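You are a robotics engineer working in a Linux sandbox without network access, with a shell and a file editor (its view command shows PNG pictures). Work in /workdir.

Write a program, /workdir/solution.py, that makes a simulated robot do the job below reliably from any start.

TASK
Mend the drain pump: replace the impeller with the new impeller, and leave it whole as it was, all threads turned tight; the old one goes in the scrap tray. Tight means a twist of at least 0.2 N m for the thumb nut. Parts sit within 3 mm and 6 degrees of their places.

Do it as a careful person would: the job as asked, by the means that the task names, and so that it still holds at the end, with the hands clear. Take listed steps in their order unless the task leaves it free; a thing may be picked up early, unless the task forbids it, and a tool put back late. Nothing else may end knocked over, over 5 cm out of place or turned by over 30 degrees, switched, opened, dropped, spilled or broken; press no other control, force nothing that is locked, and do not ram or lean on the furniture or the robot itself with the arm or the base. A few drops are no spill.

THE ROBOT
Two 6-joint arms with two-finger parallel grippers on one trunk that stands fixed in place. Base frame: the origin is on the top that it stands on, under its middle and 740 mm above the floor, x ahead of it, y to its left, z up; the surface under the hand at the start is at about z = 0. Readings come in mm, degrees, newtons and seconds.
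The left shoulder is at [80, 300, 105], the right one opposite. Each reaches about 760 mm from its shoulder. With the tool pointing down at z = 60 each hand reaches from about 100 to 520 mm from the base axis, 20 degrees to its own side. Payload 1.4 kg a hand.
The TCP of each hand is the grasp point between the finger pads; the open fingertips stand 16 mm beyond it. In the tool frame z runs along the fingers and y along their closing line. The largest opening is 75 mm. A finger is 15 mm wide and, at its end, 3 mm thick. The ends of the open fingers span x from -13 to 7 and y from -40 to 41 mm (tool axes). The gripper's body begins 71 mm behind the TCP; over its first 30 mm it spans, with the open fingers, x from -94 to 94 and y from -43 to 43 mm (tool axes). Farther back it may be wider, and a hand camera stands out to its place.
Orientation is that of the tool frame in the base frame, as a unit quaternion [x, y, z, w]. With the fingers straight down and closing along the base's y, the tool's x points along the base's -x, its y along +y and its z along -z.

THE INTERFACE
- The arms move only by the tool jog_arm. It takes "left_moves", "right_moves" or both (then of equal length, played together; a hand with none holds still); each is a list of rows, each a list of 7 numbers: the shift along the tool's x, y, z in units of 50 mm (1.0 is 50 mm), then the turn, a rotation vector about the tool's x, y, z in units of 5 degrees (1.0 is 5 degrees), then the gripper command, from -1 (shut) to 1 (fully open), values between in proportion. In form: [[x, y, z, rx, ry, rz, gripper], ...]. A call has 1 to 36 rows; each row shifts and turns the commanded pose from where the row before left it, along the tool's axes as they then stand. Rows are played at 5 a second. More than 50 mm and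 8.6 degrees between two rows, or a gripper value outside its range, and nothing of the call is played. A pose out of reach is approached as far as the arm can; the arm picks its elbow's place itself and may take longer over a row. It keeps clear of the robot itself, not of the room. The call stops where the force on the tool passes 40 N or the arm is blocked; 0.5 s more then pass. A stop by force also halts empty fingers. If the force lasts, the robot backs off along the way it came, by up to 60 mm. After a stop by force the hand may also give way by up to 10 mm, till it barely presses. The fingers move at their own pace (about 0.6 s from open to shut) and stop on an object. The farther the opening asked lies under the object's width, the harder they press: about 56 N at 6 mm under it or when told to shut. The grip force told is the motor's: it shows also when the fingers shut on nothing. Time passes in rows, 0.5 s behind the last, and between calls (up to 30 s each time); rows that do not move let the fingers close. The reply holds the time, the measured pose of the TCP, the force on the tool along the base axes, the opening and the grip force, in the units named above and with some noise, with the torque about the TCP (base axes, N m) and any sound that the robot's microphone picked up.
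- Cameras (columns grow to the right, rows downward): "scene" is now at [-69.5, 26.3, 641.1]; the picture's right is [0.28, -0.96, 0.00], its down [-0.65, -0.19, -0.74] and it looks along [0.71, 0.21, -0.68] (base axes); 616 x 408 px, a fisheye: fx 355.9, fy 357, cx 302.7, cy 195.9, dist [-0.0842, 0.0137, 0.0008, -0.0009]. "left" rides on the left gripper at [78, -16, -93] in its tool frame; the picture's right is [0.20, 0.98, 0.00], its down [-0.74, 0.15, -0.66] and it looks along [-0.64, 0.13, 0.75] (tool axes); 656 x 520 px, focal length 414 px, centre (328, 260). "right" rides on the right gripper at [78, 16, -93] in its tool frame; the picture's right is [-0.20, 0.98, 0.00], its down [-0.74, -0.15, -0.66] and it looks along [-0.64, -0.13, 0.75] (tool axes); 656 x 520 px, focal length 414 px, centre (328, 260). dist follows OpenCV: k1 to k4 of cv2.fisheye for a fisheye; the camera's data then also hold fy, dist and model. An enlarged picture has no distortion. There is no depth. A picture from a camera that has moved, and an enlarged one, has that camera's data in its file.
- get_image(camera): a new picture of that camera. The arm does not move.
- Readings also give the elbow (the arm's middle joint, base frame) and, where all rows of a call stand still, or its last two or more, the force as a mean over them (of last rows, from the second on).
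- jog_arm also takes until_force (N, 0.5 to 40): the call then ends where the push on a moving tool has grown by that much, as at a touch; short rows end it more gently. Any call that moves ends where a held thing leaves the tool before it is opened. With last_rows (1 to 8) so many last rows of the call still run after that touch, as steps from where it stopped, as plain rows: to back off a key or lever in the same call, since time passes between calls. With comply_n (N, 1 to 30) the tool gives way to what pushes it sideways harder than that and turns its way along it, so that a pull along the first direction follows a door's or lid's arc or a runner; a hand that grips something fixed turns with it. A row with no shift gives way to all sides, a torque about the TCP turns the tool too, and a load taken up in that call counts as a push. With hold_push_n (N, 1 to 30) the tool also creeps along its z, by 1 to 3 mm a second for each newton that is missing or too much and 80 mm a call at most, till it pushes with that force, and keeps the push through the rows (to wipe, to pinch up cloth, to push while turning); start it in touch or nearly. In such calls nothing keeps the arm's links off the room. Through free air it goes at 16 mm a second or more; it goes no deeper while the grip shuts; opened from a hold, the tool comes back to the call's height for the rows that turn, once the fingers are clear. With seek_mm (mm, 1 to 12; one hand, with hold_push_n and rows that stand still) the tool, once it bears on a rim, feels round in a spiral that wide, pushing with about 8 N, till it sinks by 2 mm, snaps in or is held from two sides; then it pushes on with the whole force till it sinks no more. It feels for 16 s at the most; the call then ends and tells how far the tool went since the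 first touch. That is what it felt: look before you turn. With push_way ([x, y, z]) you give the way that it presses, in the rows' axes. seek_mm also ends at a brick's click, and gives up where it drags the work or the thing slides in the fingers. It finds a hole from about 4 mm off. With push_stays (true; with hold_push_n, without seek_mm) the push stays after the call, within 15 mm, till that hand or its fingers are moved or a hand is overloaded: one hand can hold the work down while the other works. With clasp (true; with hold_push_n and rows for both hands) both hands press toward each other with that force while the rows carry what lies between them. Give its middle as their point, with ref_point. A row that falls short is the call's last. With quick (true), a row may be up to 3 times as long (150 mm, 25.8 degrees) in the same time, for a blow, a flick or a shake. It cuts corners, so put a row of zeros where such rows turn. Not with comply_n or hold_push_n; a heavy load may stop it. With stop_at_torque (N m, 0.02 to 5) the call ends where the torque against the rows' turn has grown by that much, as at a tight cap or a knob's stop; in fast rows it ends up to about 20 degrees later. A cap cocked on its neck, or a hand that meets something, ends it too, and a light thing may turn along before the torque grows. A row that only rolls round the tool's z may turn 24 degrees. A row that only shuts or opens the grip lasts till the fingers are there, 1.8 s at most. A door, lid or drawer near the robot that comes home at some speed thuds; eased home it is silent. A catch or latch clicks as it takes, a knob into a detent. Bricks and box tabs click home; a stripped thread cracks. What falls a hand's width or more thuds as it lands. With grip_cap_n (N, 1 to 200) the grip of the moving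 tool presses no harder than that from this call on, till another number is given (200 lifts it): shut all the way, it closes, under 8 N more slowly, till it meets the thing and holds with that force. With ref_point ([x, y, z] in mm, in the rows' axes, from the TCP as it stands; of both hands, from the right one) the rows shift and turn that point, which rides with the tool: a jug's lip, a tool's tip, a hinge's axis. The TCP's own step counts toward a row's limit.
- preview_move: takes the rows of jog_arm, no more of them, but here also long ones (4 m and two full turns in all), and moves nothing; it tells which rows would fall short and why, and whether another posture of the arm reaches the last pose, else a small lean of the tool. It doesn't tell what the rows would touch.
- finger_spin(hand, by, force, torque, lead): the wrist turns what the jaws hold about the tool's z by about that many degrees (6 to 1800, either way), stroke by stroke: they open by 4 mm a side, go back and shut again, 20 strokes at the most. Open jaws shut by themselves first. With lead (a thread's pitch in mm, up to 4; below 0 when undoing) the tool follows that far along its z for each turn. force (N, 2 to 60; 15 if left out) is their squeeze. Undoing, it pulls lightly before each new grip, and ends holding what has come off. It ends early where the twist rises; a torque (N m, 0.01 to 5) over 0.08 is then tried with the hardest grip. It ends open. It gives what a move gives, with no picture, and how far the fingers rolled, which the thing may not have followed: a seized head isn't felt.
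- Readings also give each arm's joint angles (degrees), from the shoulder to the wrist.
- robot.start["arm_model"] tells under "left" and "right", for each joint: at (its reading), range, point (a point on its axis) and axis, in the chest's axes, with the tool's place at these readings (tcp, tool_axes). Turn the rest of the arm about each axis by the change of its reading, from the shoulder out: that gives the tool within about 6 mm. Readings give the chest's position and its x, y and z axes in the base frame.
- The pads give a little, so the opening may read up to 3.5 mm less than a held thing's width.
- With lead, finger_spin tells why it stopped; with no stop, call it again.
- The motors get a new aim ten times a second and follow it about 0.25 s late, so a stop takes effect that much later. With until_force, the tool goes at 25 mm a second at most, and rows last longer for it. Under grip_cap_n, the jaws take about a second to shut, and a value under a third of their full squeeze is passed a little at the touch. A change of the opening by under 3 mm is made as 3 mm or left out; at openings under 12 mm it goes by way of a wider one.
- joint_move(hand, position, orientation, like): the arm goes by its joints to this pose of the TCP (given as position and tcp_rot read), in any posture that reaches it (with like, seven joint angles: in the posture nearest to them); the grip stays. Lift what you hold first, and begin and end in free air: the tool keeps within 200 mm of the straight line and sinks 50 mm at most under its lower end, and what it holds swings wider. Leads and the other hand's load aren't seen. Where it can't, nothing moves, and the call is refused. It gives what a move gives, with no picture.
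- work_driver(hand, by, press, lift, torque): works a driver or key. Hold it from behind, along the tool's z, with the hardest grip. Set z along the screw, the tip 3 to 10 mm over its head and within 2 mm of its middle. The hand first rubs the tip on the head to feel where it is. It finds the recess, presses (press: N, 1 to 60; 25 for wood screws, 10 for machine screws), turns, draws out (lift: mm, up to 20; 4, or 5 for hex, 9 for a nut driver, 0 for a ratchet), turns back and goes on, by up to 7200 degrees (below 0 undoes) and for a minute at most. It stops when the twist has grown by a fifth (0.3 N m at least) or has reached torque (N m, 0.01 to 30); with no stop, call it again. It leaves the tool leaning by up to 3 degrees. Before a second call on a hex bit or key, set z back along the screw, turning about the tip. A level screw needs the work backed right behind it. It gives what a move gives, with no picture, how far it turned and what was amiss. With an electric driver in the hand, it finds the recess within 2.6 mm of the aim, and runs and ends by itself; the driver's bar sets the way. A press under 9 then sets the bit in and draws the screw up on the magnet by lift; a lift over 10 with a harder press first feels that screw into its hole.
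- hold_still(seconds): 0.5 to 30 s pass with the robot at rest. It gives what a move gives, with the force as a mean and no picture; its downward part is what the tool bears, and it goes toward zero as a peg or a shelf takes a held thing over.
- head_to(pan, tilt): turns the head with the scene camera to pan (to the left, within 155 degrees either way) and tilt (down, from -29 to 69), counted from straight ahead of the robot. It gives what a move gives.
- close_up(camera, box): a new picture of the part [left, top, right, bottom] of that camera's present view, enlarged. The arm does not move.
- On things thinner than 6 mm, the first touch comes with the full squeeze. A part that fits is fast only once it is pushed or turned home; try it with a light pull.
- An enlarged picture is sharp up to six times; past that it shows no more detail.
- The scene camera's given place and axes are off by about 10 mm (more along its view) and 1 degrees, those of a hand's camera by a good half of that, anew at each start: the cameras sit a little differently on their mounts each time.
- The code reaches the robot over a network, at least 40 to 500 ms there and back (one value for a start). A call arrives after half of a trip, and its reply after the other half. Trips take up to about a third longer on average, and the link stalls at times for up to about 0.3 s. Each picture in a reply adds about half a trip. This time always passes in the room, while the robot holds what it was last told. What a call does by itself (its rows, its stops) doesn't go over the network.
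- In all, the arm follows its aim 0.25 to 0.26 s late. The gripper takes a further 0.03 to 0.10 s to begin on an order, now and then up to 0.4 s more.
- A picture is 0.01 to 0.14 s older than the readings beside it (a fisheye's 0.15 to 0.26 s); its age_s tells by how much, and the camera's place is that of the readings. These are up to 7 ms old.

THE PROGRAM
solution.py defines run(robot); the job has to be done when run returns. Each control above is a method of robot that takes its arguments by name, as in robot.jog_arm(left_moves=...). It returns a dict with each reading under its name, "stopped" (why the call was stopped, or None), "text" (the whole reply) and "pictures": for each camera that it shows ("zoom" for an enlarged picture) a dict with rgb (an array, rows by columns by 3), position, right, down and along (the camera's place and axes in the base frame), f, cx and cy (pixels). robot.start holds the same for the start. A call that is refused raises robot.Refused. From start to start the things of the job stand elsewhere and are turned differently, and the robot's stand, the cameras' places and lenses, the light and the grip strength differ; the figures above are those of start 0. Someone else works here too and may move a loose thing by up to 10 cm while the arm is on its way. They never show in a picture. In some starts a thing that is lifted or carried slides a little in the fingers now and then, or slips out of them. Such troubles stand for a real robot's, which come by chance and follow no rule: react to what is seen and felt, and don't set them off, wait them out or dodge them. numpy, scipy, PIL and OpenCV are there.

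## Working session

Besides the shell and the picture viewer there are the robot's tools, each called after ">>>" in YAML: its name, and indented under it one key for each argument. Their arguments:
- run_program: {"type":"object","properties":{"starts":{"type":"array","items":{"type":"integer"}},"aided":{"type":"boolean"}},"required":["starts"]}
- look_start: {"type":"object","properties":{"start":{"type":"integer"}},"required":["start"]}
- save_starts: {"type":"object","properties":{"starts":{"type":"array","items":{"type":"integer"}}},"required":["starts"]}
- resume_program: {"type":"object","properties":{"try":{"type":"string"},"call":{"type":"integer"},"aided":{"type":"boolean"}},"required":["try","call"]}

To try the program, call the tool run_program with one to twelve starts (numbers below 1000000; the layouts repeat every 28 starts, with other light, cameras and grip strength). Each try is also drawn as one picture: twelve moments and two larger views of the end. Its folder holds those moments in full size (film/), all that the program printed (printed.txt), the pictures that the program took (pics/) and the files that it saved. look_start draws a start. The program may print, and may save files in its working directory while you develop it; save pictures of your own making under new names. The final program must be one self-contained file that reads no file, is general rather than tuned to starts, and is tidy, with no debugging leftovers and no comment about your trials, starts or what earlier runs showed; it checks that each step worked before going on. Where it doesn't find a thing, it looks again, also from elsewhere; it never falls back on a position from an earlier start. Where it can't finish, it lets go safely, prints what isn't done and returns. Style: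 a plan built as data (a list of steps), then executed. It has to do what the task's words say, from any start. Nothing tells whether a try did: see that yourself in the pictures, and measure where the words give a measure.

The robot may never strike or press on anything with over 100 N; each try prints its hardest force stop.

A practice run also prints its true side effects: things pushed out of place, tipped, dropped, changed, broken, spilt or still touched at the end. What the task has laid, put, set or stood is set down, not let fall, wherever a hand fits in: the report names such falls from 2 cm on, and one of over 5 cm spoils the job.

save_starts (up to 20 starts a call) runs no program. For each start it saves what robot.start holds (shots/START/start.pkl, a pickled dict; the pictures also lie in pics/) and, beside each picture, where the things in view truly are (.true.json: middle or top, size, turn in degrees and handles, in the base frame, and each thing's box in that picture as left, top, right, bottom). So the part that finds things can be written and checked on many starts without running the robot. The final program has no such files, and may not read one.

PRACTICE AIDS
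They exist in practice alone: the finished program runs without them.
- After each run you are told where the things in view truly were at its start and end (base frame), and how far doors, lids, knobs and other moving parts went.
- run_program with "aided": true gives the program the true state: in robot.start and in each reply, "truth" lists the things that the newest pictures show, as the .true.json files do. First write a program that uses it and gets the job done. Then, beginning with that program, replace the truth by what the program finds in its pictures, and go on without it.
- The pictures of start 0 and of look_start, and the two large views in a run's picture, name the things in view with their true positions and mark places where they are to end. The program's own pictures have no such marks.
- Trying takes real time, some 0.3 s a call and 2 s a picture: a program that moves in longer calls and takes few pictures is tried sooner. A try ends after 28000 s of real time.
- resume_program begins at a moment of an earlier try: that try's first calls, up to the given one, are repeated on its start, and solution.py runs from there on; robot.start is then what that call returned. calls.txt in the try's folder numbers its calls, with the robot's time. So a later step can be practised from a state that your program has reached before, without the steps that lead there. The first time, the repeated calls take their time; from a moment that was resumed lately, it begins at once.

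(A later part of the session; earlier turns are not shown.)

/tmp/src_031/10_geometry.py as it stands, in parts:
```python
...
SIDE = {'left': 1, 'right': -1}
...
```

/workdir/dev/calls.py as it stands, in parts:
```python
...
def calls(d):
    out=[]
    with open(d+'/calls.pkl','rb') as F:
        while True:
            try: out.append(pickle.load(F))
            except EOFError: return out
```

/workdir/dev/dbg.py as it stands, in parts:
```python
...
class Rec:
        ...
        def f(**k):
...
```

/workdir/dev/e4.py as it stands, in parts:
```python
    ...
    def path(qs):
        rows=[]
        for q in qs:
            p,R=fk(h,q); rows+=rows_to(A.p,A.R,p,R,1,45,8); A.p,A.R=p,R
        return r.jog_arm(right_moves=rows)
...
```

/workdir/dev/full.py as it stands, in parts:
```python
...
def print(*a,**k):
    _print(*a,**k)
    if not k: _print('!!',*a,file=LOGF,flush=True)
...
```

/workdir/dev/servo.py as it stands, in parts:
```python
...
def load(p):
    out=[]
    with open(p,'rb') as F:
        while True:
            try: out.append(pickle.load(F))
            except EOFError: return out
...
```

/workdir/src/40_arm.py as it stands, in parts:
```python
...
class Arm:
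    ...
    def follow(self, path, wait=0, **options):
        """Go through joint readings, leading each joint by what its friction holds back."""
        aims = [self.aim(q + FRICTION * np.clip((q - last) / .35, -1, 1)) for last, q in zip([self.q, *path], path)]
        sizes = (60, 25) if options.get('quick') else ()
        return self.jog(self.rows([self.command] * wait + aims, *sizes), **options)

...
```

```bash
cd /workdir && cat > /tmp/a.py <<'E'
import sys; sys.path.insert(0,'/workdir/dev'); from replay import *
for d in sorted(glob.glob('runs/032_start*'))+sorted(glob.glob('runs/031_start*')):
    C=calls(d); F=load(d+'/follow.pkl')
    for side in SIDE:
        jm=[n for n,name,k,e in C if name=='joint_move' and k['hand']==side]
        first=jm[0] if jm else 1e9
        for lab,sel in (('before',lambda n:n<first),('after',lambda n:n>first)):
            v=np.array([f['cmd']-f['q'] for f in F if f['side']==side and f['who'] in('line','travel','swing') and sel(f['n'])])
            if len(v)>5: print(d[5:],side,lab,len(v),v.mean(0),v.std(0))
E
python /tmp/a.py
```

```text
032_start10 left before 76 [ 0.16 -0.08  0.01  0.07  0.07  0.15] [0.29 0.59 0.62 0.52 0.42 0.4 ]
032_start10 left after 24 [-0.02  0.13 -0.04 -0.13 -0.03 -0.03] [0.21 0.56 0.56 0.51 0.38 0.28]
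032_start12 left before 97 [-0.39  0.3   0.16 -0.45 -0.17 -0.37] [0.33 0.66 0.56 0.54 0.36 0.4 ]
032_start12 left after 8 [-0.14 -0.06  0.16 -0.24  0.19  0.01] [0.16 0.53 0.56 0.47 0.25 0.23]
032_start12 right before 11 [-0.13 -0.16  0.02 -0.11 -0.01 -0.11] [0.48 0.46 0.54 0.56 0.31 0.44]
032_start14 left before 43 [ 0.21 -0.01 -0.1  -0.1   0.02  0.17] [0.19 0.64 0.71 0.78 0.29 0.29]
032_start14 right before 6 [ 0.04 -0.1   0.1  -0.18  0.03 -0.18] [0.32 0.49 0.44 0.54 0.35 0.43]
032_start15 left before 65 [-0.02  0.29 -0.14 -0.29 -0.03 -0.08] [0.3  0.68 0.65 0.62 0.34 0.38]
032_start15 left after 14 [-0.03  0.23 -0.19 -0.02  0.11  0.16] [0.2  0.66 0.65 0.59 0.42 0.29]
032_start15 right before 18 [-0.03  0.23 -0.17 -0.08 -0.02 -0.  ] [0.22 0.54 0.56 0.55 0.3  0.38]
032_start15 right after 18 [ 0.02  0.01 -0.07 -0.11  0.11 -0.  ] [0.12 0.63 0.61 0.64 0.38 0.3 ]
032_start17 left before 62 [ 0.13  0.34 -0.4   0.1   0.1  -0.05] [0.28 0.69 0.72 0.62 0.39 0.39]
032_start17 left after 12 [-0.26  0.07 -0.   -0.18  0.2   0.07] [0.19 0.54 0.55 0.46 0.2  0.23]
032_start17 right before 28 [-0.02 -0.07 -0.05  0.05 -0.01 -0.04] [0.3  0.56 0.78 0.54 0.37 0.34]
032_start29 left before 69 [-0.05  0.08 -0.18  0.02 -0.04 -0.12] [0.29 0.58 0.65 0.5  0.31 0.36]
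032_start29 left after 16 [-0.13 -0.19  0.09 -0.27 -0.09 -0.1 ] [0.3  0.6  0.63 0.57 0.36 0.37]
032_start29 right before 34 [-0.09 -0.04  0.09 -0.42 -0.05 -0.21] [0.32 0.62 0.67 0.82 0.35 0.39]
032_start31 left before 65 [ 0.25  0.26 -0.23 -0.07  0.1   0.06] [0.26 0.56 0.68 0.48 0.38 0.29]
032_start31 left after 18 [-0.12 -0.19  0.   -0.06  0.15  0.04] [0.21 0.66 0.71 0.6  0.49 0.38]
032_start31 right before 40 [-0.05  0.2  -0.08 -0.02 -0.06 -0.  ] [0.26 0.65 0.59 0.6  0.39 0.34]
032_start5 left before 213 [ 0.62  0.51 -0.4   0.17  0.18  0.68] [0.39 0.62 0.67 0.55 0.41 0.44]
032_start6 left before 72 [ 0.26  0.7  -1.15  0.75 -0.13  0.08] [0.35 0.71 0.88 0.85 0.35 0.47]
032_start6 left after 55 [-0.03  0.2  -0.21  0.04  0.01  0.01] [0.28 0.55 0.67 0.54 0.34 0.35]
032_start60 left before 41 [ 0.02  0.03 -0.06  0.02 -0.16 -0.02] [0.26 0.69 0.63 0.56 0.4  0.3 ]
032_start60 left after 11 [ 0.01  0.34 -0.15 -0.02  0.19 -0.  ] [0.2  0.54 0.62 0.54 0.39 0.27]
032_start60 right before 27 [ 0.01  0.07 -0.28  0.02  0.08  0.07] [0.23 0.7  0.68 0.51 0.29 0.31]
032_start60 right after 39 [-0.15  0.24 -0.14 -0.04  0.11 -0.02] [0.29 0.62 0.62 0.52 0.33 0.34]
032_start7 left before 54 [-0.1  -0.13  0.62 -0.59  0.01 -0.13] [0.27 0.65 0.71 0.53 0.29 0.3 ]
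032_start7 left after 12 [-0.05  0.16 -0.13  0.11  0.06  0.15] [0.18 0.56 0.67 0.53 0.27 0.29]
032_start7 right before 47 [ 0.    0.31 -0.33 -0.12 -0.06  0.08] [0.2  0.75 0.74 0.57 0.37 0.34]
032_start8 left before 57 [ 0.01 -0.46  0.43 -0.21 -0.02 -0.08] [0.33 0.58 0.59 0.48 0.44 0.35]
032_start8 left after 14 [-0.03  0.22 -0.28 -0.04  0.26  0.18] [0.21 0.66 0.6  0.49 0.3  0.27]
032_start8 right before 28 [-0.15  0.13 -0.05 -0.17  0.04 -0.07] [0.24 0.78 0.77 0.63 0.37 0.38]
031_start10 left before 94 [-0.18  0.09 -0.14 -0.14 -0.03 -0.14] [0.27 0.59 0.59 0.53 0.42 0.45]
031_start10 left after 25 [ 0.03  0.06  0.01 -0.07 -0.04 -0.02] [0.19 0.59 0.52 0.59 0.43 0.34]
031_start11 left before 90 [ 0.45  0.28  0.22 -0.61  0.14  0.21] [0.3  0.73 0.66 0.69 0.43 0.33]
031_start11 left after 18 [-0.01 -0.18 -0.08 -0.04  0.15  0.1 ] [0.18 0.81 0.69 0.63 0.47 0.32]
031_start11 right before 24 [ 0.05  0.01 -0.13  0.01 -0.12  0.06] [0.32 0.62 0.6  0.59 0.29 0.33]
031_start13 left before 29 [-0.05 -0.07 -0.07 -0.23 -0.05 -0.04] [0.3  0.67 0.64 0.67 0.37 0.38]
031_start13 right before 37 [ 0.05  0.37 -0.25 -0.02 -0.12  0.16] [0.46 0.69 0.78 0.65 0.57 0.59]
031_start15 left before 31 [-0.09 -0.07 -0.01 -0.1  -0.07 -0.08] [0.27 0.68 0.74 0.76 0.43 0.42]
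031_start15 right before 22 [ 0.18  0.14  0.   -0.24  0.14  0.22] [0.34 0.58 0.7  0.54 0.37 0.38]
031_start15 right after 32 [-0.12  0.21 -0.21  0.01 -0.11 -0.22] [0.27 0.52 0.54 0.57 0.32 0.4 ]
031_start30 left before 82 [ 0.39  0.   -0.18  0.11  0.03  0.37] [0.34 0.64 0.77 0.61 0.4  0.48]
031_start30 left after 29 [ 0.04  0.12 -0.16 -0.01 -0.03 -0.02] [0.25 0.72 0.68 0.58 0.27 0.31]
031_start30 right before 12 [-0.18  0.05  0.04 -0.17 -0.09 -0.17] [0.34 0.49 0.58 0.44 0.47 0.39]
031_start32 left before 58 [ 0.1   0.35 -0.22 -0.22 -0.01  0.02] [0.24 0.76 0.72 0.62 0.41 0.34]
031_start32 left after 10 [-0.06  0.27 -0.25  0.1   0.06  0.1 ] [0.32 0.8  0.79 0.61 0.36 0.31]
031_start32 right before 33 [ 0.28  0.21 -0.32  0.05  0.14  0.29] [0.31 0.76 0.73 0.61 0.36 0.39]
031_start32 right after 56 [ 0.06  0.43 -0.36  0.11  0.06  0.14] [0.32 0.67 0.71 0.48 0.39 0.35]
031_start37 left before 12 [-0.04 -0.02 -0.18 -0.07 -0.1  -0.17] [0.2  0.59 0.58 0.55 0.42 0.57]
031_start37 right before 84 [ 0.02  0.05  0.2  -0.34  0.01 -0.01] [0.31 0.53 0.61 0.62 0.35 0.39]
031_start37 right after 27 [-0.09  0.16 -0.23  0.01 -0.03  0.05] [0.33 0.48 0.63 0.54 0.32 0.37]
031_start44 right before 97 [ 0.08  0.11 -0.22  0.05  0.06 -0.04] [0.33 0.56 0.6  0.58 0.32 0.31]
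031_start44 right after 26 [-0.06  0.05 -0.09  0.05 -0.1  -0.01] [0.26 0.52 0.59 0.62 0.35 0.35]
```

```bash
cd /workdir && for s in 6 29 31 15 12; do echo "=== $s"; grep -n -E "^====|^!!|stopped" runs/032_start$s/log.txt | cut -c1-220 | grep -v "torque against" | head -70; done
```

```text
=== 6
1:==== STEP 0 look round pump, scrap tray, leaflet, new impeller at call 0 t0.0 wall 0
43:==== STEP 1 get bearings at call 12 t0.0 wall 122
62:==== STEP 2 find scrap tray at call 21 t51.4 wall 177
66:==== STEP 3 find new impeller at call 21 t51.4 wall 177
70:==== STEP 4 unscrew first thumb nut at call 21 t51.4 wall 177
249:==== STEP 5 set aside first thumb nut at call 113 t201.6 wall 452
277:==== STEP 6 unscrew second thumb nut at call 129 t224.8 wall 489
450:==== STEP 7 set aside second thumb nut at call 224 t357.2 wall 686
476:==== STEP 8 set aside lint chamber at call 238 t374.7 wall 713
535:==== STEP 9 set aside volute at call 266 t409.3 wall 765
597:==== STEP 10 scrap old impeller, scrap tray at call 296 t452.5 wall 849
661:==== STEP 11 fit new impeller at call 326 t488.5 wall 918
971:==== STEP 12 fit volute at call 463 t677.3 wall 1378
1104:==== STEP 13 fit lint chamber at call 529 t761.5 wall 1604
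1254:!! fit lint chamber: the lint chamber does not go on
1267:#603 t897.1 jog_ar l n36 [288.1, 205.7, 159.5] F [3.2, -1.4, 0.7] [0.03, 0.17, 0.01] w 54.5 50.2  stops so far: 1, the hardest at 48 N stopped in row 17 (left hand): the force on the tool passed its limit at 48 N (t
1269:!! fit lint chamber: stopped in row 17 (left hand): the force on the tool passed its limit at 48 N (the readings are from after the stop); the commanded pose is now the measured one
1281:#606 t907.4 jog_ar l n14 [292.2, 207.4, 147.7] F [-0.7, 0.6, 1.1] [0.14, 0.12, -0.03] w 57.1 59.2  stops so far: 2, the hardest at 48 N stopped in row 9 (left hand): the force on the tool passed its limit at 40 N (t
1283:!! fit lint chamber: stopped in row 9 (left hand): the force on the tool passed its limit at 40 N (the readings are from after the stop); the commanded pose is now the measured one
1395:==== STEP 14 run down first thumb nut at call 660 t991.0 wall 2116
1505:!! run down first thumb nut: the left arm cannot go on this way
1688:#792 t1188.4 jog_ar l n8 [253.1, 203.5, 144.8] F [1.4, -0.3, 0.1] [0.12, 0.27, -0.03] w 24.4 51.5 {'quick': True, 'stop_at_torque': 0.35} stops so far: 2, the hardest at 48 N stopped in row 4 (left hand): the torque
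1697:==== STEP 15 run down second thumb nut at call 796 t1192.2 wall 2432
1705:!! run down second thumb nut: the second thumb nut is not where it was
2021:#928 t1434.1 jog_ar l n9 [256.7, 111.2, 143.7] F [0.2, 1.2, 0.6] [0.1, 0.11, -0.11] w 24.4 53.7 {'quick': True, 'stop_at_torque': 0.35} stops so far: 2, the hardest at 48 N stopped in row 9 (left hand): the torque g
2030:==== STEP 16 tighten second thumb nut at call 932 t1437.9 wall 2836
2076:==== STEP 17 tighten first thumb nut at call 956 t1463.8 wall 2868
2121:==== STEP 18 clear hands at call 979 t1489.2 wall 2900
2126:!! The pump has its new impeller and is closed tight; the old one is in the scrap tray.
=== 29
1:==== STEP 0 look round pump, scrap tray, leaflet, new impeller at call 0 t0.0 wall 0
27:==== STEP 1 get bearings at call 6 t0.0 wall 94
46:==== STEP 2 find scrap tray at call 15 t44.9 wall 149
50:==== STEP 3 find new impeller at call 15 t44.9 wall 149
54:==== STEP 4 unscrew first thumb nut at call 15 t44.9 wall 149
216:==== STEP 5 set aside first thumb nut at call 93 t215.7 wall 487
242:==== STEP 6 unscrew second thumb nut at call 108 t234.2 wall 518
414:==== STEP 7 set aside second thumb nut at call 199 t376.5 wall 730
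443:==== STEP 8 set aside lint chamber at call 216 t400.9 wall 768
506:==== STEP 9 set aside volute at call 246 t452.7 wall 863
568:==== STEP 10 scrap old impeller, scrap tray at call 277 t491.2 wall 924
642:==== STEP 11 fit new impeller at call 316 t542.4 wall 1013
834:==== STEP 12 fit volute at call 392 t685.4 wall 1390
929:==== STEP 13 fit lint chamber at call 435 t751.2 wall 1578
937:!! fit lint chamber: the lint chamber is not where it was
1034:==== STEP 14 run down first thumb nut at call 475 t854.8 wall 1840
1311:#604 t1096.0 jog_ar l n9 [250.1, 106.9, 142.1] F [-0.7, 2.0, 0.2] [-0.08, 0.19, -0.11] w 24.2 50.2 {'quick': True, 'stop_at_torque': 0.35} stopped in row 3 (left hand): the torque grew by the amount asked; the comma
1320:==== STEP 15 run down second thumb nut at call 608 t1099.8 wall 2243
1440:#656 t1193.2 jog_ar l n7 [259.0, 15.8, 150.0] F [5.0, -7.9, 6.9] [0.7, 0.28, 0.11] w 24.4 53.1 {'quick': True, 'stop_at_torque': 0.35} stops so far: 1, the hardest at 45 N stopped in row 7 (left hand): the force on 
1450:#661 t1202.6 jog_ar l n7 [257.0, 14.9, 149.0] F [6.1, -6.7, 6.3] [0.7, 0.25, 0.03] w 24.4 52.6 {'quick': True, 'stop_at_torque': 0.35} stops so far: 2, the hardest at 45 N stopped in row 7 (left hand): the force on 
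1460:#666 t1211.9 jog_ar l n7 [258.0, 15.1, 148.7] F [4.9, -6.5, 5.9] [0.72, 0.29, 0.04] w 24.5 52.6 {'quick': True, 'stop_at_torque': 0.35} stops so far: 3, the hardest at 45 N stopped in row 7 (left hand): the force on
1472:#673 t1223.0 jog_ar l n7 [258.0, 15.1, 148.1] F [4.5, -7.1, 6.4] [0.68, 0.31, 0.08] w 24.5 52.8 {'quick': True, 'stop_at_torque': 0.35} stops so far: 4, the hardest at 45 N stopped in row 7 (left hand): the force on
1482:#678 t1232.4 jog_ar l n7 [257.7, 15.0, 149.2] F [4.6, -6.0, 5.6] [0.63, 0.36, 0.05] w 24.6 52.3 {'quick': True, 'stop_at_torque': 0.35} stops so far: 5, the hardest at 45 N stopped in row 7 (left hand): the force on
1492:#683 t1241.7 jog_ar l n7 [258.0, 15.2, 148.2] F [5.6, -6.6, 6.1] [0.65, 0.34, 0.1] w 24.5 51.8 {'quick': True, 'stop_at_torque': 0.35} stops so far: 6, the hardest at 45 N stopped in row 7 (left hand): the force on 
1502:#688 t1251.0 jog_ar l n7 [258.3, 15.2, 148.0] F [5.0, -6.1, 6.3] [0.62, 0.33, 0.08] w 24.5 52.9 {'quick': True, 'stop_at_torque': 0.35} stops so far: 7, the hardest at 45 N stopped in row 7 (left hand): the force on
1512:#693 t1260.3 jog_ar l n7 [257.9, 15.1, 148.1] F [4.2, -5.9, 5.0] [0.61, 0.36, 0.12] w 24.5 52.0 {'quick': True, 'stop_at_torque': 0.35} stops so far: 8, the hardest at 45 N stopped in row 7 (left hand): the force on
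1522:#698 t1269.7 jog_ar l n7 [257.7, 15.2, 148.2] F [4.5, -5.5, 5.2] [0.56, 0.36, 0.11] w 24.5 52.1 {'quick': True, 'stop_at_torque': 0.35} stops so far: 9, the hardest at 45 N stopped in row 7 (left hand): the force on
1532:#703 t1279.1 jog_ar l n7 [258.4, 15.1, 147.6] F [5.4, -5.9, 5.3] [0.56, 0.29, 0.04] w 24.6 52.4 {'quick': True, 'stop_at_torque': 0.35} stops so far: 10, the hardest at 45 N stopped in row 7 (left hand): the force o
1543:#709 t1289.5 jog_ar l n7 [257.7, 15.2, 145.9] F [4.9, -5.7, 4.6] [0.54, 0.34, 0.05] w 24.6 52.6 {'quick': True, 'stop_at_torque': 0.35} stops so far: 11, the hardest at 45 N stopped in row 7 (left hand): the force o
1554:#715 t1299.5 jog_ar l n7 [257.7, 15.2, 146.6] F [5.2, -7.4, 6.1] [0.63, 0.25, 0.07] w 24.7 53.0 {'quick': True, 'stop_at_torque': 0.35} stops so far: 12, the hardest at 45 N stopped in row 7 (left hand): the force o
1566:#722 t1310.6 jog_ar l n7 [259.4, 15.5, 146.3] F [4.4, -6.5, 6.0] [0.71, 0.28, 0.05] w 25.0 52.9 {'quick': True, 'stop_at_torque': 0.35} stops so far: 13, the hardest at 45 N stopped in row 7 (left hand): the force o
1575:==== STEP 16 tighten second thumb nut at call 726 t1314.7 wall 2569
1740:!! tighten second thumb nut: the second thumb nut does not get tight
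1874:==== STEP 17 tighten first thumb nut at call 938 t1582.2 wall 3023
1924:==== STEP 18 clear hands at call 965 t1610.8 wall 3066
1929:!! The pump has its new impeller and is closed tight; the old one is in the scrap tray.
=== 31
1:==== STEP 0 look round pump, scrap tray, leaflet, new impeller at call 0 t0.0 wall 0
34:==== STEP 1 get bearings at call 9 t0.0 wall 93
53:==== STEP 2 find scrap tray at call 18 t53.1 wall 146
57:==== STEP 3 find new impeller at call 18 t53.1 wall 146
61:==== STEP 4 unscrew first thumb nut at call 18 t53.1 wall 146
223:==== STEP 5 set aside first thumb nut at call 100 t231.4 wall 484
250:==== STEP 6 unscrew second thumb nut at call 116 t252.6 wall 514
420:==== STEP 7 set aside second thumb nut at call 200 t401.8 wall 749
448:==== STEP 8 set aside lint chamber at call 217 t425.7 wall 778
519:==== STEP 9 set aside volute at call 250 t496.5 wall 917
583:==== STEP 10 scrap old impeller, scrap tray at call 279 t548.5 wall 1020
656:==== STEP 11 fit new impeller at call 313 t603.1 wall 1120
783:!! fit new impeller: the new impeller is not where it was
901:==== STEP 12 fit volute at call 403 t800.9 wall 1640
989:==== STEP 13 fit lint chamber at call 443 t879.1 wall 1822
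1090:==== STEP 14 run down first thumb nut at call 485 t997.2 wall 2090
1361:#602 t1266.5 jog_ar l n9 [255.0, 111.9, 143.7] F [0.4, 0.7, -0.6] [0.1, 0.34, -0.06] w 24.4 50.6 {'quick': True, 'stop_at_torque': 0.35} stopped in row 5 (left hand): the torque grew by the amount asked; the command
1370:==== STEP 15 run down second thumb nut at call 606 t1270.8 wall 2537
1513:#668 t1386.9 jog_ar l n7 [260.5, 17.2, 151.2] F [4.9, -6.1, 6.0] [0.75, 0.3, 0.05] w 24.8 57.2 {'quick': True, 'stop_at_torque': 0.35} stops so far: 1, the hardest at 41 N stopped in row 7 (left hand): the force on 
1523:#673 t1397.4 jog_ar l n7 [260.0, 17.2, 151.7] F [5.3, -6.2, 5.7] [0.76, 0.25, 0.1] w 25.1 54.2 {'quick': True, 'stop_at_torque': 0.35} stops so far: 2, the hardest at 43 N stopped in row 7 (left hand): the force on 
1534:#679 t1409.0 jog_ar l n7 [260.4, 17.3, 149.7] F [5.8, -7.8, 6.4] [0.83, 0.3, 0.09] w 25.1 60.0 {'quick': True, 'stop_at_torque': 0.35} stops so far: 3, the hardest at 43 N stopped in row 7 (left hand): the force on 
1544:#684 t1419.6 jog_ar l n7 [260.8, 17.2, 150.9] F [4.5, -6.8, 6.0] [0.86, 0.32, 0.09] w 25.1 60.1 {'quick': True, 'stop_at_torque': 0.35} stops so far: 4, the hardest at 43 N stopped in row 7 (left hand): the force on
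1555:#689 t1430.2 jog_ar l n7 [260.4, 17.0, 149.9] F [3.3, -5.9, 6.9] [0.84, 0.11, 0.08] w 24.8 57.9 {'quick': True, 'stop_at_torque': 0.35} stops so far: 5, the hardest at 43 N stopped in row 7 (left hand): the force on
1566:#694 t1441.1 jog_ar l n7 [261.0, 17.2, 149.8] F [5.5, -6.7, 5.9] [0.65, 0.21, 0.11] w 24.4 51.6 {'quick': True, 'stop_at_torque': 0.35} stops so far: 6, the hardest at 43 N stopped in row 7 (left hand): the force on
1576:#699 t1451.5 jog_ar l n7 [260.0, 17.0, 149.6] F [5.1, -6.4, 5.6] [0.7, 0.26, 0.09] w 24.5 55.1 {'quick': True, 'stop_at_torque': 0.35} stops so far: 7, the hardest at 43 N stopped in row 7 (left hand): the force on 
1587:#705 t1462.9 jog_ar l n7 [260.6, 16.9, 149.2] F [6.4, -5.8, 5.7] [0.62, 0.26, 0.07] w 24.6 55.2 {'quick': True, 'stop_at_torque': 0.35} stops so far: 8, the hardest at 43 N stopped in row 7 (left hand): the force on
1599:#711 t1474.5 jog_ar l n7 [260.2, 17.0, 148.9] F [5.0, -6.3, 5.6] [0.62, 0.28, 0.11] w 24.8 55.0 {'quick': True, 'stop_at_torque': 0.35} stops so far: 9, the hardest at 43 N stopped in row 7 (left hand): the force on
1610:#717 t1485.8 jog_ar l n7 [259.9, 16.8, 147.8] F [3.8, -6.0, 6.2] [0.72, 0.27, 0.09] w 24.9 53.8 {'quick': True, 'stop_at_torque': 0.35} stops so far: 10, the hardest at 43 N stopped in row 7 (left hand): the force o
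1622:#723 t1497.7 jog_ar l n7 [260.6, 17.1, 147.9] F [4.9, -7.2, 5.4] [0.81, 0.23, 0.12] w 24.9 60.1 {'quick': True, 'stop_at_torque': 0.35} stops so far: 11, the hardest at 43 N stopped in row 7 (left hand): the force o
1633:#729 t1509.5 jog_ar l n7 [261.7, 17.1, 147.0] F [4.6, -6.2, 5.4] [0.63, 0.3, 0.11] w 24.4 56.4 {'quick': True, 'stop_at_torque': 0.35} stops so far: 12, the hardest at 43 N stopped in row 7 (left hand): the force on
1644:#735 t1521.0 jog_ar l n7 [260.5, 17.0, 147.1] F [5.4, -5.9, 5.6] [0.66, 0.26, 0.09] w 24.4 54.5 {'quick': True, 'stop_at_torque': 0.35} stops so far: 13, the hardest at 43 N stopped in row 7 (left hand): the force o
1653:==== STEP 16 tighten second thumb nut at call 739 t1525.8 wall 2897
1796:!! tighten second thumb nut: the second thumb nut does not get tight
1910:==== STEP 17 tighten first thumb nut at call 919 t1755.3 wall 3363
1957:==== STEP 18 clear hands at call 941 t1788.5 wall 3414
1962:!! The pump has its new impeller and is closed tight; the old one is in the scrap tray.
=== 15
1:==== STEP 0 look round pump, scrap tray, leaflet, new impeller at call 0 t0.0 wall 0
62:==== STEP 1 get bearings at call 19 t0.0 wall 165
81:==== STEP 2 find scrap tray at call 28 t76.2 wall 223
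85:==== STEP 3 find new impeller at call 28 t76.2 wall 223
89:==== STEP 4 unscrew first thumb nut at call 28 t76.2 wall 223
247:==== STEP 5 set aside first thumb nut at call 107 t268.0 wall 565
275:==== STEP 6 unscrew second thumb nut at call 124 t293.9 wall 601
423:==== STEP 7 set aside second thumb nut at call 203 t448.2 wall 802
451:==== STEP 8 set aside lint chamber at call 220 t473.6 wall 833
517:==== STEP 9 set aside volute at call 254 t536.7 wall 930
579:==== STEP 10 scrap old impeller, scrap tray at call 286 t584.8 wall 999
649:==== STEP 11 fit new impeller at call 321 t641.7 wall 1085
659:!! fit new impeller: the right arm cannot go on this way
817:==== STEP 12 fit volute at call 401 t777.5 wall 1346
841:!! fit volute: the volute is not in the fingers as it should be
861:!! fit volute: the volute does not come down as it should
883:!! fit volute: the volute does not come down as it should
1039:==== STEP 13 fit lint chamber at call 516 t993.9 wall 1825
1126:==== STEP 14 run down first thumb nut at call 556 t1079.6 wall 2004
1236:!! run down first thumb nut: the left arm cannot go on this way
1281:!! run down first thumb nut: the left arm cannot go on this way
1314:!! run down first thumb nut: the left arm cannot go on this way
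1352:!! run down first thumb nut: the left arm cannot go on this way
1360:!! run down first thumb nut: no hand can turn the first thumb nut
1365:!! run down first thumb nut: no hand can turn the first thumb nut
1370:!! run down first thumb nut: no hand can turn the first thumb nut
1375:!! run down first thumb nut: no hand can turn the first thumb nut
1379:==== STEP 99 recover at call 656 t1252.6 wall 2247
1386:==== STEP 18 clear hands at call 656 t1252.6 wall 2247
1392:!! Not done: run down first thumb nut; run down second thumb nut; tighten second thumb nut; tighten first thumb nut
=== 12
1:==== STEP 0 look round pump, scrap tray, leaflet, new impeller at call 0 t0.0 wall 0
37:==== STEP 1 get bearings at call 10 t0.0 wall 93
56:==== STEP 2 find scrap tray at call 19 t54.6 wall 146
60:==== STEP 3 find new impeller at call 19 t54.6 wall 146
64:==== STEP 4 unscrew first thumb nut at call 19 t54.6 wall 146
207:==== STEP 5 set aside first thumb nut at call 86 t222.0 wall 471
236:==== STEP 6 unscrew second thumb nut at call 103 t245.8 wall 515
384:==== STEP 7 set aside second thumb nut at call 170 t404.5 wall 768
413:==== STEP 8 set aside lint chamber at call 187 t429.0 wall 803
479:==== STEP 9 set aside volute at call 221 t479.5 wall 888
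551:==== STEP 10 scrap old impeller, scrap tray at call 255 t528.6 wall 969
623:==== STEP 11 fit new impeller at call 291 t583.6 wall 1065
793:==== STEP 12 fit volute at call 370 t707.8 wall 1311
971:==== STEP 13 fit lint chamber at call 455 t888.6 wall 1814
1090:==== STEP 14 run down first thumb nut at call 510 t988.2 wall 2022
1538:!! run down first thumb nut: the first thumb nut does not go on
1789:!! run down first thumb nut: the left arm cannot go on this way
1820:!! run down first thumb nut: the left arm cannot go on this way
1852:!! run down first thumb nut: the left arm cannot go on this way
1860:!! run down first thumb nut: no hand can turn the first thumb nut
1865:!! run down first thumb nut: no hand can turn the first thumb nut
1870:!! run down first thumb nut: no hand can turn the first thumb nut
1875:!! run down first thumb nut: no hand can turn the first thumb nut
1879:==== STEP 99 recover at call 859 t1503.6 wall 2959
1886:==== STEP 18 clear hands at call 859 t1503.6 wall 2959
1891:!! Not done: run down first thumb nut; run down second thumb nut; tighten second thumb nut; tighten first thumb nut
```

```bash
cd /workdir && sed -n 1104,1300p runs/032_start6/log.txt | cut -c1-250 | grep -v -E "get_image|> gauge"
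```

```text
==== STEP 13 fit lint chamber at call 529 t761.5 wall 1604
  > choose_grasp lint chamber  
  < choose_grasp ['left', (array([-8.,  0., 26.]), 180)]
  > come_down left lint chamber 
#530 t766.8 jog_ar l n17 [354.7, 397.6, 69.3] F [-1.5, -1.6, 0.6] [0.03, 0.06, -0.09] w 74.9 0.2 
   fit 531.1 sight score 0.90 n 417 moved [-1.46 -0.45  0.62  0.56  0.36  0.08] sd [0.33 0.13 0.28 0.3  0.2  0.11] 0.5s
#532 t768.3 jog_ar l n2 [355.0, 397.1, 48.5] F [-0.6, -0.7, 2.0] [-0.04, 0.05, -0.01] w 74.9 0.2 
   fit 533.1 sight score 0.89 n 479 moved [-0.05  0.17 -0.38  0.12  0.09 -0.16] sd [0.25 0.1  0.19 0.21 0.14 0.1 ] 0.5s
#534 t770.3 jog_ar l n4 [354.7, 395.5, 16.6] F [1.2, 1.9, 3.4] [-0.09, 0.1, -0.06] w 74.9 0.2 
   fit 535.1 sight score 0.78 n 606 moved [-0.15 -0.02  0.13  0.1  -0.09  0.01] sd [0.19 0.09 0.11 0.19 0.09 0.08] 0.5s
#536 t771.6 jog_ar l n1 [356.1, 395.4, 17.0] F [2.9, 1.1, 0.5] [-0.03, 0.09, 0.05] w 74.9 0.0 
#537 t772.5 jog_ar l n1 [355.8, 395.0, 18.3] F [3.6, 1.1, 0.4] [0.03, 0.09, 0.03] w 74.9 0.0 
#538 t773.2 jog_ar l n1 [357.2, 395.2, 19.0] F [3.8, 2.2, 0.3] [0.01, 0.1, 0.0] w 74.9 0.2 
#539 t774.1 jog_ar l n1 [356.9, 394.8, 17.5] F [2.0, 1.1, 1.4] [0.04, 0.08, 0.04] w 74.9 0.1 
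#540 t775.1 jog_ar l n1 [357.3, 393.6, 17.7] F [0.2, 0.8, 0.0] [0.02, 0.01, -0.03] w 55.1 53.1 
#541 t775.9 jog_ar l n1 [351.8, 393.3, 19.6] F [-0.8, -0.9, -5.9] [0.06, -0.07, 0.06] w 55.1 52.9 
#542 t776.7 jog_ar l n1 [352.4, 395.3, 26.1] F [1.3, -0.1, -5.4] [0.12, -0.11, -0.02] w 55.1 53.1 
  > lift_off left lint chamber 
#543 t778.5 jog_ar l n6 [353.8, 396.4, 67.1] F [2.0, 0.3, -4.0] [0.08, -0.09, 0.02] w 55.1 53.1 
   fit 544.1 measure score 0.80 n 546 moved [ 0.92  0.83  0.   -0.11 -0.25  0.46] sd [0.2  0.11 0.11 0.23 0.1  0.09] 0.5s
  > choose_spin lint chamber  
  < choose_spin [np.float64(26.987573350677224), (array([254., 151.,  95.]), -91)]
  > carry lint chamber 
#545 t784.1 jog_ar l n20 [295.0, 191.1, 177.7] F [2.4, 1.2, 0.3] [-0.05, -0.08, -0.01] w 55.1 52.8 
   fit 546.1 sight score 0.74 n 221 moved [ 4.16 -1.47  0.28 -0.17 -0.35  0.18] sd [1.21 0.32 0.92 0.18 0.26 0.14] 0.8s
   fit 546.2 sight score 0.78 n 214 moved [ 5.76 -1.65 -0.85 -0.32 -0.52  0.14] sd [0.98 0.31 0.81 0.17 0.2  0.14] 5.6s
   fit 546.3 measure score 0.83 n 538 moved [ 0.15  0.11  0.03  0.13 -0.12 -0.01] sd [0.21 0.11 0.12 0.22 0.1  0.09] 0.9s
    miss [-31.88  45.32  64.57   4.92  -1.43  13.88]
#547 t788.6 jog_ar l n3 [251.3, 162.8, 163.6] F [2.9, -0.4, 0.0] [0.04, -0.09, 0.09] w 55.1 52.9 
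  > slip_on lint chamber 
   fit 548.1 sight score 0.85 n 78 moved [-0.76 -0.35 -0.11 -0.08  0.08  0.14] sd [0.91 0.37 1.   0.2  0.26 0.34] 0.9s
   fit 548.2 measure score 0.83 n 540 moved [ 0.01 -0.03  0.05  0.08 -0.04 -0.06] sd [0.19 0.11 0.11 0.22 0.1  0.09] 0.6s
    miss [-2.7  -1.73 49.05 -0.07 -0.05  0.04]
  > line_up lint chamber 
#549 t790.2 jog_ar l n1 [253.0, 161.0, 158.9] F [-0.5, 2.7, -1.6] [0.01, 0.08, -0.04] w 55.1 53.1 
   fit 550.1 sight score 0.76 n 68 moved [ 0.46 -0.41  0.19 -0.05 -0.07  0.01] sd [0.94 0.38 1.03 0.19 0.27 0.33] 2.1s
   fit 550.2 measure score 0.86 n 519 moved [ 0.03  0.01 -0.02 -0.   -0.    0.01] sd [0.2  0.11 0.12 0.22 0.1  0.09] 1.5s
    miss [-0.79  0.12 44.29  0.35 -0.1   0.07]
#551 t792.2 jog_ar l n1 [250.2, 163.8, 159.3] F [4.0, -2.4, 2.6] [0.05, 0.09, 0.06] w 55.1 53.2 
#552 t793.0 jog_ar l n1 [251.0, 162.7, 160.5] F [2.3, -1.9, 2.4] [0.01, 0.05, 0.02] w 55.1 53.3 
#553 t793.8 jog_ar l n1 [250.9, 162.1, 161.8] F [4.5, 0.7, 0.5] [0.0, 0.04, -0.04] w 55.1 53.1 
#554 t794.6 jog_ar l n1 [251.0, 160.6, 160.1] F [4.0, -0.6, 2.2] [0.06, 0.03, -0.06] w 55.1 53.1 
   fit 555.1 sight score 0.84 n 81 moved [-0.01  0.31  0.03 -0.03 -0.06  0.22] sd [0.74 0.29 0.68 0.21 0.23 0.29] 1.1s
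   fit 555.2 measure score 0.82 n 542 moved [ 0.07  0.04 -0.01 -0.01 -0.06  0.05] sd [0.18 0.11 0.11 0.23 0.1  0.09] 0.8s
    miss [ 0.74 -0.59 46.08  3.86 -2.47  0.81]
#556 t796.5 jog_ar l n1 [251.1, 164.1, 161.4] F [0.9, -2.1, 0.2] [0.04, 0.02, 0.03] w 55.1 53.4 
#557 t797.3 jog_ar l n1 [251.1, 163.5, 162.4] F [1.4, -1.2, 1.5] [0.04, 0.05, -0.07] w 55.1 53.5 
#558 t798.1 jog_ar l n1 [251.6, 162.1, 159.9] F [5.6, 0.4, 3.8] [0.0, 0.04, -0.11] w 55.1 53.7 
#559 t798.9 jog_ar l n1 [250.4, 161.5, 160.9] F [3.3, 1.0, 1.7] [-0.01, 0.05, -0.05] w 55.1 53.7 
   fit 560.1 sight score 0.84 n 70 moved [ 1.13  0.4  -0.14 -0.06 -0.17  0.03] sd [0.95 0.41 0.8  0.26 0.23 0.41] 0.3s
   fit 560.2 measure score 0.80 n 533 moved [-0.06  0.02  0.    0.    0.02  0.03] sd [0.19 0.12 0.12 0.23 0.1  0.09] 0.3s
    miss [-0.2  -0.21 47.72  7.14 -4.54  1.95]
#561 t800.5 jog_ar l n1 [250.9, 162.9, 160.7] F [-0.1, -1.5, -0.1] [0.01, 0.11, -0.12] w 55.1 52.4 
#562 t801.4 jog_ar l n1 [251.8, 162.1, 161.4] F [4.6, -0.7, 4.3] [-0.02, 0.14, -0.13] w 55.1 53.1 
#563 t802.2 jog_ar l n1 [252.4, 162.5, 159.4] F [3.8, -3.2, 4.4] [-0.01, -0.02, 0.0] w 55.1 52.9 
#564 t803.0 jog_ar l n1 [252.3, 162.2, 160.8] F [5.0, -0.6, 4.0] [0.05, 0.1, -0.08] w 55.1 52.9 
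   fit 565.1 sight score 0.81 n 64 moved [ 0.43  1.05  0.11  0.11 -0.05  0.01] sd [1.09 0.53 1.11 0.34 0.25 0.47] 0.6s
   fit 565.2 measure score 0.79 n 535 moved [-0.05 -0.02  0.06 -0.02 -0.01 -0.01] sd [0.21 0.12 0.12 0.22 0.1  0.09] 0.6s
    miss [ 0.07  1.83 48.33  9.74 -6.65  3.57]
#566 t804.7 jog_ar l n1 [251.3, 162.4, 159.3] F [2.6, -0.6, 1.2] [-0.01, 0.1, -0.04] w 55.1 52.9 
#567 t805.5 jog_ar l n1 [251.6, 162.1, 160.5] F [1.9, -0.1, 0.4] [0.0, 0.0, -0.03] w 55.1 52.5 
#568 t806.4 jog_ar l n1 [251.9, 162.4, 160.0] F [3.2, -1.1, 1.7] [-0.04, 0.05, -0.11] w 55.1 52.6 
#569 t807.2 jog_ar l n1 [252.5, 163.0, 161.2] F [1.7, -2.4, 2.3] [0.07, 0.05, -0.03] w 55.1 53.2 
   fit 570.1 sight score 0.79 n 62 moved [ 0.61  0.29 -0.11 -0.01 -0.08  0.01] sd [0.83 0.56 1.03 0.36 0.24 0.43] 1.2s
   fit 570.2 measure score 0.81 n 536 moved [-0.03 -0.01  0.01 -0.    0.01 -0.03] sd [0.19 0.11 0.11 0.21 0.1  0.09] 1.3s
    miss [ 0.06  2.43 49.55 11.95 -8.43  4.82]
#571 t809.0 jog_ar l n1 [253.7, 162.9, 151.5] F [-1.6, -1.4, 0.0] [0.19, -0.01, -0.03] w 55.1 52.9 
#572 t810.0 jog_ar l n2 [254.5, 160.8, 154.7] F [-3.7, 2.9, 4.3] [-0.41, -0.08, 0.19] w 55.1 53.0 
#573 t810.8 jog_ar l n1 [254.6, 160.6, 154.3] F [-1.5, 2.1, 9.3] [-0.31, -0.05, 0.3] w 55.1 53.3 
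#574 t811.6 jog_ar l n1 [254.3, 161.1, 151.9] F [-1.0, 3.6, 13.0] [-0.3, 0.07, 0.13] w 55.1 53.0 
#575 t812.4 jog_ar l n1 [254.4, 161.7, 149.4] F [-0.5, 2.6, 21.2] [0.36, 0.27, -0.05] w 55.1 53.2 
   fit 576.1 sight score 0.94 n 96 moved [-0.28 -2.76 -1.11 -0.47  0.09 -0.42] sd [0.58 0.27 0.61 0.25 0.25 0.29] 0.8s
   fit 576.2 measure score 0.45 n 530 moved [ 1.71  0.15  0.31 -0.42 -2.07  0.27] sd [0.26 0.14 0.16 0.34 0.19 0.11] 0.5s
   fit 576.3 measure score 0.83 n 520 moved [ 2.19 -0.1   0.01 -0.32 -6.4   0.49] sd [0.2  0.11 0.14 0.23 0.11 0.08] 18.0s
    miss [ 0.76  1.78 36.82  2.25 -7.98  2.2 ]
#577 t820.6 jog_ar l n1 [254.8, 163.0, 152.0] F [1.5, 4.7, 8.3] [-0.54, 0.07, 0.06] w 55.1 53.5 
#578 t821.5 jog_ar l n1 [254.7, 162.5, 151.8] F [1.7, 4.1, 14.8] [-0.56, -0.02, 0.16] w 55.1 53.4 
#579 t822.2 jog_ar l n1 [254.4, 162.5, 151.5] F [1.6, 2.6, 18.2] [-0.1, 0.18, 0.09] w 55.1 52.8 
   fit 580.1 sight score 0.75 n 116 moved [-0.62  0.95  0.21  0.13  0.04 -0.16] sd [0.44 0.24 0.73 0.26 0.24 0.28] 0.8s
   fit 580.2 sight score 0.88 n 122 moved [-0.64  1.07  1.52  0.26 -0.13 -0.04] sd [0.42 0.19 0.56 0.21 0.23 0.25] 2.7s
   fit 580.3 measure score 0.47 n 511 moved [ 1.49 -0.06  0.34 -0.75 -2.36  0.01] sd [0.22 0.14 0.16 0.36 0.19 0.1 ] 0.3s
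   fit 580.4 measure score 0.82 n 539 moved [ 2.03 -0.07  0.35  0.07 -7.    0.28] sd [0.21 0.11 0.17 0.26 0.14 0.08] 16.6s
    miss [-0.15  1.68 37.02  1.92 -8.02  1.98]
#581 t833.0 jog_ar l n1 [255.2, 162.8, 154.6] F [-1.8, 4.7, 3.9] [-0.54, -0.06, 0.04] w 55.1 53.0 
#582 t833.8 jog_ar l n1 [254.8, 162.4, 154.0] F [2.4, 1.6, 13.3] [-0.53, 0.08, 0.06] w 55.1 53.6 
#583 t834.6 jog_ar l n1 [254.3, 162.8, 152.7] F [1.4, 1.6, 16.9] [-0.3, 0.06, 0.17] w 55.1 52.8 
   fit 584.1 sight score 0.81 n 126 moved [-0.52  0.63  0.53  0.07 -0.02 -0.07] sd [0.37 0.14 0.57 0.17 0.2  0.2 ] 1.5s
   fit 584.2 measure score 0.47 n 530 moved [ 0.85  0.18  0.39 -0.34 -1.02  0.12] sd [0.25 0.15 0.2  0.4  0.23 0.11] 0.6s
   fit 584.3 measure score 0.81 n 521 moved [ 2.28  0.01 -0.05 -0.25 -6.89  0.6 ] sd [0.19 0.12 0.19 0.28 0.17 0.08] 7.2s
    miss [-0.44  1.38 36.89  1.69 -8.06  1.87]
#585 t843.2 jog_ar l n1 [254.8, 163.3, 155.1] F [-4.0, 5.2, 3.4] [-0.53, -0.08, 0.11] w 55.1 53.4 
#586 t844.0 jog_ar l n1 [254.5, 163.1, 154.3] F [3.7, -0.3, 15.1] [-0.3, 0.1, 0.12] w 55.1 53.2 
#587 t844.9 jog_ar l n1 [254.3, 163.0, 154.1] F [3.7, -0.6, 18.4] [-0.15, 0.12, 0.07] w 55.1 52.8 
   fit 588.1 sight score 0.85 n 105 moved [-0.21 -0.03  0.42  0.02  0.01 -0.07] sd [0.46 0.13 0.77 0.21 0.27 0.24] 1.3s
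   fit 588.2 measure score 0.44 n 516 moved [ 1.83  0.03 -0.06 -0.83 -1.14  0.45] sd [0.22 0.15 0.22 0.43 0.26 0.11] 0.3s
   fit 588.3 measure score 0.75 n 514 moved [ 2.44 -0.06  0.07 -0.27 -7.6   0.87] sd [0.17 0.12 0.2  0.29 0.2  0.08] 10.5s
    miss [-0.97  1.37 37.06  1.63 -8.03  1.58]
#589 t854.0 jog_ar l n2 [255.1, 163.8, 156.2] F [-1.1, 4.5, 2.7] [-0.47, -0.03, -0.05] w 55.1 52.6 
#590 t854.9 jog_ar l n1 [254.9, 162.9, 155.5] F [2.3, -0.8, 14.7] [-0.36, 0.08, -0.07] w 54.8 52.6 
#591 t855.6 jog_ar l n1 [254.8, 162.9, 155.4] F [3.9, -3.3, 18.4] [-0.19, 0.19, 0.0] w 54.8 52.8 
   fit 592.1 sight score 0.95 n 98 moved [-2.05  0.79  0.59  0.05  0.18  0.09] sd [0.66 0.13 0.72 0.21 0.36 0.24] 0.5s
   fit 592.2 measure score 0.55 n 499 moved [ 0.43  0.32  1.37  1.17 -4.45  1.41] sd [0.29 0.15 0.28 0.39 0.43 0.09] 0.2s
   fit 592.3 measure score 0.71 n 494 moved [ 2.25 -0.13 -0.01 -0.34 -7.09  1.29] sd [0.16 0.12 0.2  0.31 0.26 0.08] 14.6s
    miss [ 0.36  0.88 36.9   1.43 -8.35  1.36]
#593 t864.2 jog_ar l n1 [256.1, 162.3, 157.2] F [-3.3, 5.0, 4.0] [-0.48, 0.04, -0.04] w 54.8 52.8 
#594 t865.0 jog_ar l n1 [256.0, 162.6, 157.0] F [1.6, -3.2, 14.1] [-0.24, 0.15, 0.04] w 54.8 52.3 
#595 t865.8 jog_ar l n1 [256.4, 163.3, 156.8] F [0.5, -4.2, 15.7] [0.05, 0.25, 0.03] w 54.8 52.4 
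   fit 596.1 sight score 0.93 n 145 moved [ 0.63  0.77  0.71  0.13 -0.13 -0.01] sd [0.23 0.16 0.71 0.22 0.3  0.2 ] 0.9s
   fit 596.2 measure score 0.55 n 473 moved [ 0.27  0.21  1.49  0.67 -3.39  1.64] sd [0.28 0.16 0.27 0.41 0.53 0.1 ] 0.4s
   fit 596.3 measure score 0.73 n 460 moved [ 2.22 -0.06  0.16 -0.33 -7.23  1.42] sd [0.13 0.13 0.18 0.32 0.3  0.08] 7.9s
    miss [-0.58  1.21 36.82  1.15 -8.15  1.24]
#597 t874.2 jog_ar l n1 [256.5, 161.0, 158.0] F [-11.7, 17.1, 4.6] [-2.69, -1.44, -0.46] w 54.8 52.3 
#598 t875.0 jog_ar l n1 [256.3, 160.9, 158.0] F [-6.6, 11.4, 11.3] [-2.19, -1.05, -0.3] w 54.8 52.1 
#599 t875.8 jog_ar l n1 [256.2, 161.2, 157.9] F [-2.7, 2.1, 16.4] [-1.21, -0.34, 0.1] w 54.8 52.3 
   fit 600.1 sight score 0.91 n 154 moved [ 1.33  1.01  0.29  0.18 -0.17 -0.24] sd [0.16 0.15 0.71 0.22 0.29 0.16] 1.1s
   fit 600.2 measure score 0.49 n 447 moved [ 0.21  0.07  1.16  0.17 -1.76  1.35] sd [0.26 0.18 0.25 0.43 0.6  0.1 ] 0.5s
   fit 600.3 measure score 0.68 n 439 moved [ 2.1  -0.11  0.14 -0.61 -6.71  1.13] sd [0.15 0.16 0.17 0.38 0.43 0.09] 15.4s
    miss [-0.42  1.47 37.24  2.23 -9.14  1.87]
!! fit lint chamber: the lint chamber does not go on
  > recover
  > withdraw left
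#601 t884.9 jog_ar l n2 [257.3, 161.4, 158.6] F [-9.4, 12.3, -10.7] [-0.08, -0.19, -0.01] w 54.8 52.3 
   fit 602.1 measure score 0.66 n 425 moved [-0.19 -0.04  0.05  0.08  0.65 -0.08] sd [0.14 0.14 0.18 0.32 0.4  0.09] 0.3s
   fit 602.2 measure score 0.67 n 427 moved [-0.36 -0.01  0.12  0.23  1.21 -0.07] sd [0.15 0.14 0.18 0.33 0.42 0.09] 12.7s
  > withdraw right
  > choose_spin lint chamber  
  < choose_spin [np.float64(-67.97463896880407), (array([254., 151.,  95.]), -91)]
  > choose_spin lint chamber  
  < choose_spin [np.float64(29.95777994738205), (array([270., 350.,   0.]), 150)]
  > carry lint chamber 
#603 t897.1 jog_ar l n36 [288.1, 205.7, 159.5] F [3.2, -1.4, 0.7] [0.03, 0.17, 0.01] w 54.5 50.2  stops so far: 1, the hardest at 48 N stopped in row 17 (left hand): the force on the tool passed its limit at 48 N (the readings are from after the stop
#604 t897.9 joint_ l n0 [288.0, 205.2, 159.5] F [0.4, 0.1, 0.2] [-0.01, -0.02, -0.03] w 54.5 49.2 {'like': [15.9, 0.3, 0.0, 96.4, 79.1, 81.9, 6.4]} stops so far: 1, the hardest at 48 N
!! fit lint chamber: stopped in row 17 (left hand): the force on the tool passed its limit at 48 N (the readings are from after the stop); the commanded pose is now the measured one
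  > recover
  > withdraw left
   fit 605.1 measure score 0.21 n 441 moved [-0.52 -0.5  -0.47 -0.24 -0.22  1.13] sd [0.24 0.3  0.32 0.7  0.63 0.19] 0.5s
   fit 605.2 measure score 0.73 n 501 moved [-7.14  0.82  0.42  2.93 21.42  3.47] sd [0.17 0.12 0.2  0.3  0.19 0.08] 10.0s
  > withdraw right
  > choose_spin lint chamber  
  < choose_spin [np.float64(-23.14286252536988), (array([254., 151.,  95.]), -91)]
  > choose_spin lint chamber  
  < choose_spin [np.float64(46.970063655413625), (array([270., 350.,   0.]), 0)]
  > carry lint chamber 
#606 t907.4 jog_ar l n14 [292.2, 207.4, 147.7] F [-0.7, 0.6, 1.1] [0.14, 0.12, -0.03] w 57.1 59.2  stops so far: 2, the hardest at 48 N stopped in row 9 (left hand): the force on the tool passed its limit at 40 N (the readings are from after the stop
#607 t908.2 joint_ l n0 [292.3, 207.3, 147.8] F [-0.8, 0.6, 0.6] [0.08, 0.01, -0.01] w 57.1 58.6 {'like': [6.8, -1.1, 0.0, 102.9, 73.6, 67.6, 1.6]} stops so far: 2, the hardest at 48 N
!! fit lint chamber: stopped in row 9 (left hand): the force on the tool passed its limit at 40 N (the readings are from after the stop); the commanded pose is now the measured one
  > recover
  > withdraw left
#608 t909.4 jog_ar l n3 [292.1, 207.7, 174.2] F [-3.6, 1.0, -5.2] [-0.09, -0.08, 0.02] w 57.1 58.7  stops so far: 2, the hardest at 48 N
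   fit 609.1 measure score 0.27 n 544 moved [-1.76  0.93  3.31  1.12  1.61  1.13] sd [0.26 0.19 0.28 0.48 0.43 0.15] 0.3s
   fit 609.2 measure score 0.70 n 551 moved [-3.89  2.29  4.54  9.41  7.87  2.05] sd [0.22 0.12 0.2  0.24 0.17 0.08] 8.9s
  > withdraw right
  > choose_spin lint chamber  
  < choose_spin [np.float64(-31.80710189367528), (array([254., 151.,  95.]), -91)]
  > choose_spin lint chamber  
  < choose_spin [np.float64(27.56307633099611), (array([270., 350.,   0.]), 90)]
  > carry lint chamber 
#610 t921.7 jog_ar l n18 [261.3, 344.3, 75.3] F [3.0, 0.5, 3.0] [-0.12, 0.11, -0.04] w 57.1 58.6  stops so far: 2, the hardest at 48 N
  > set_down lint chamber 
   fit 611.1 measure score 0.74 n 550 moved [ 0.04  0.09 -0.14  0.03  0.16 -0.01] sd [0.19 0.1  0.17 0.22 0.15 0.08] 0.3s
   fit 611.2 measure score 0.75 n 550 moved [ 0.06  0.11 -0.16  0.09  0.17  0.  ] sd [0.18 0.11 0.17 0.23 0.15 0.09] 6.9s
```

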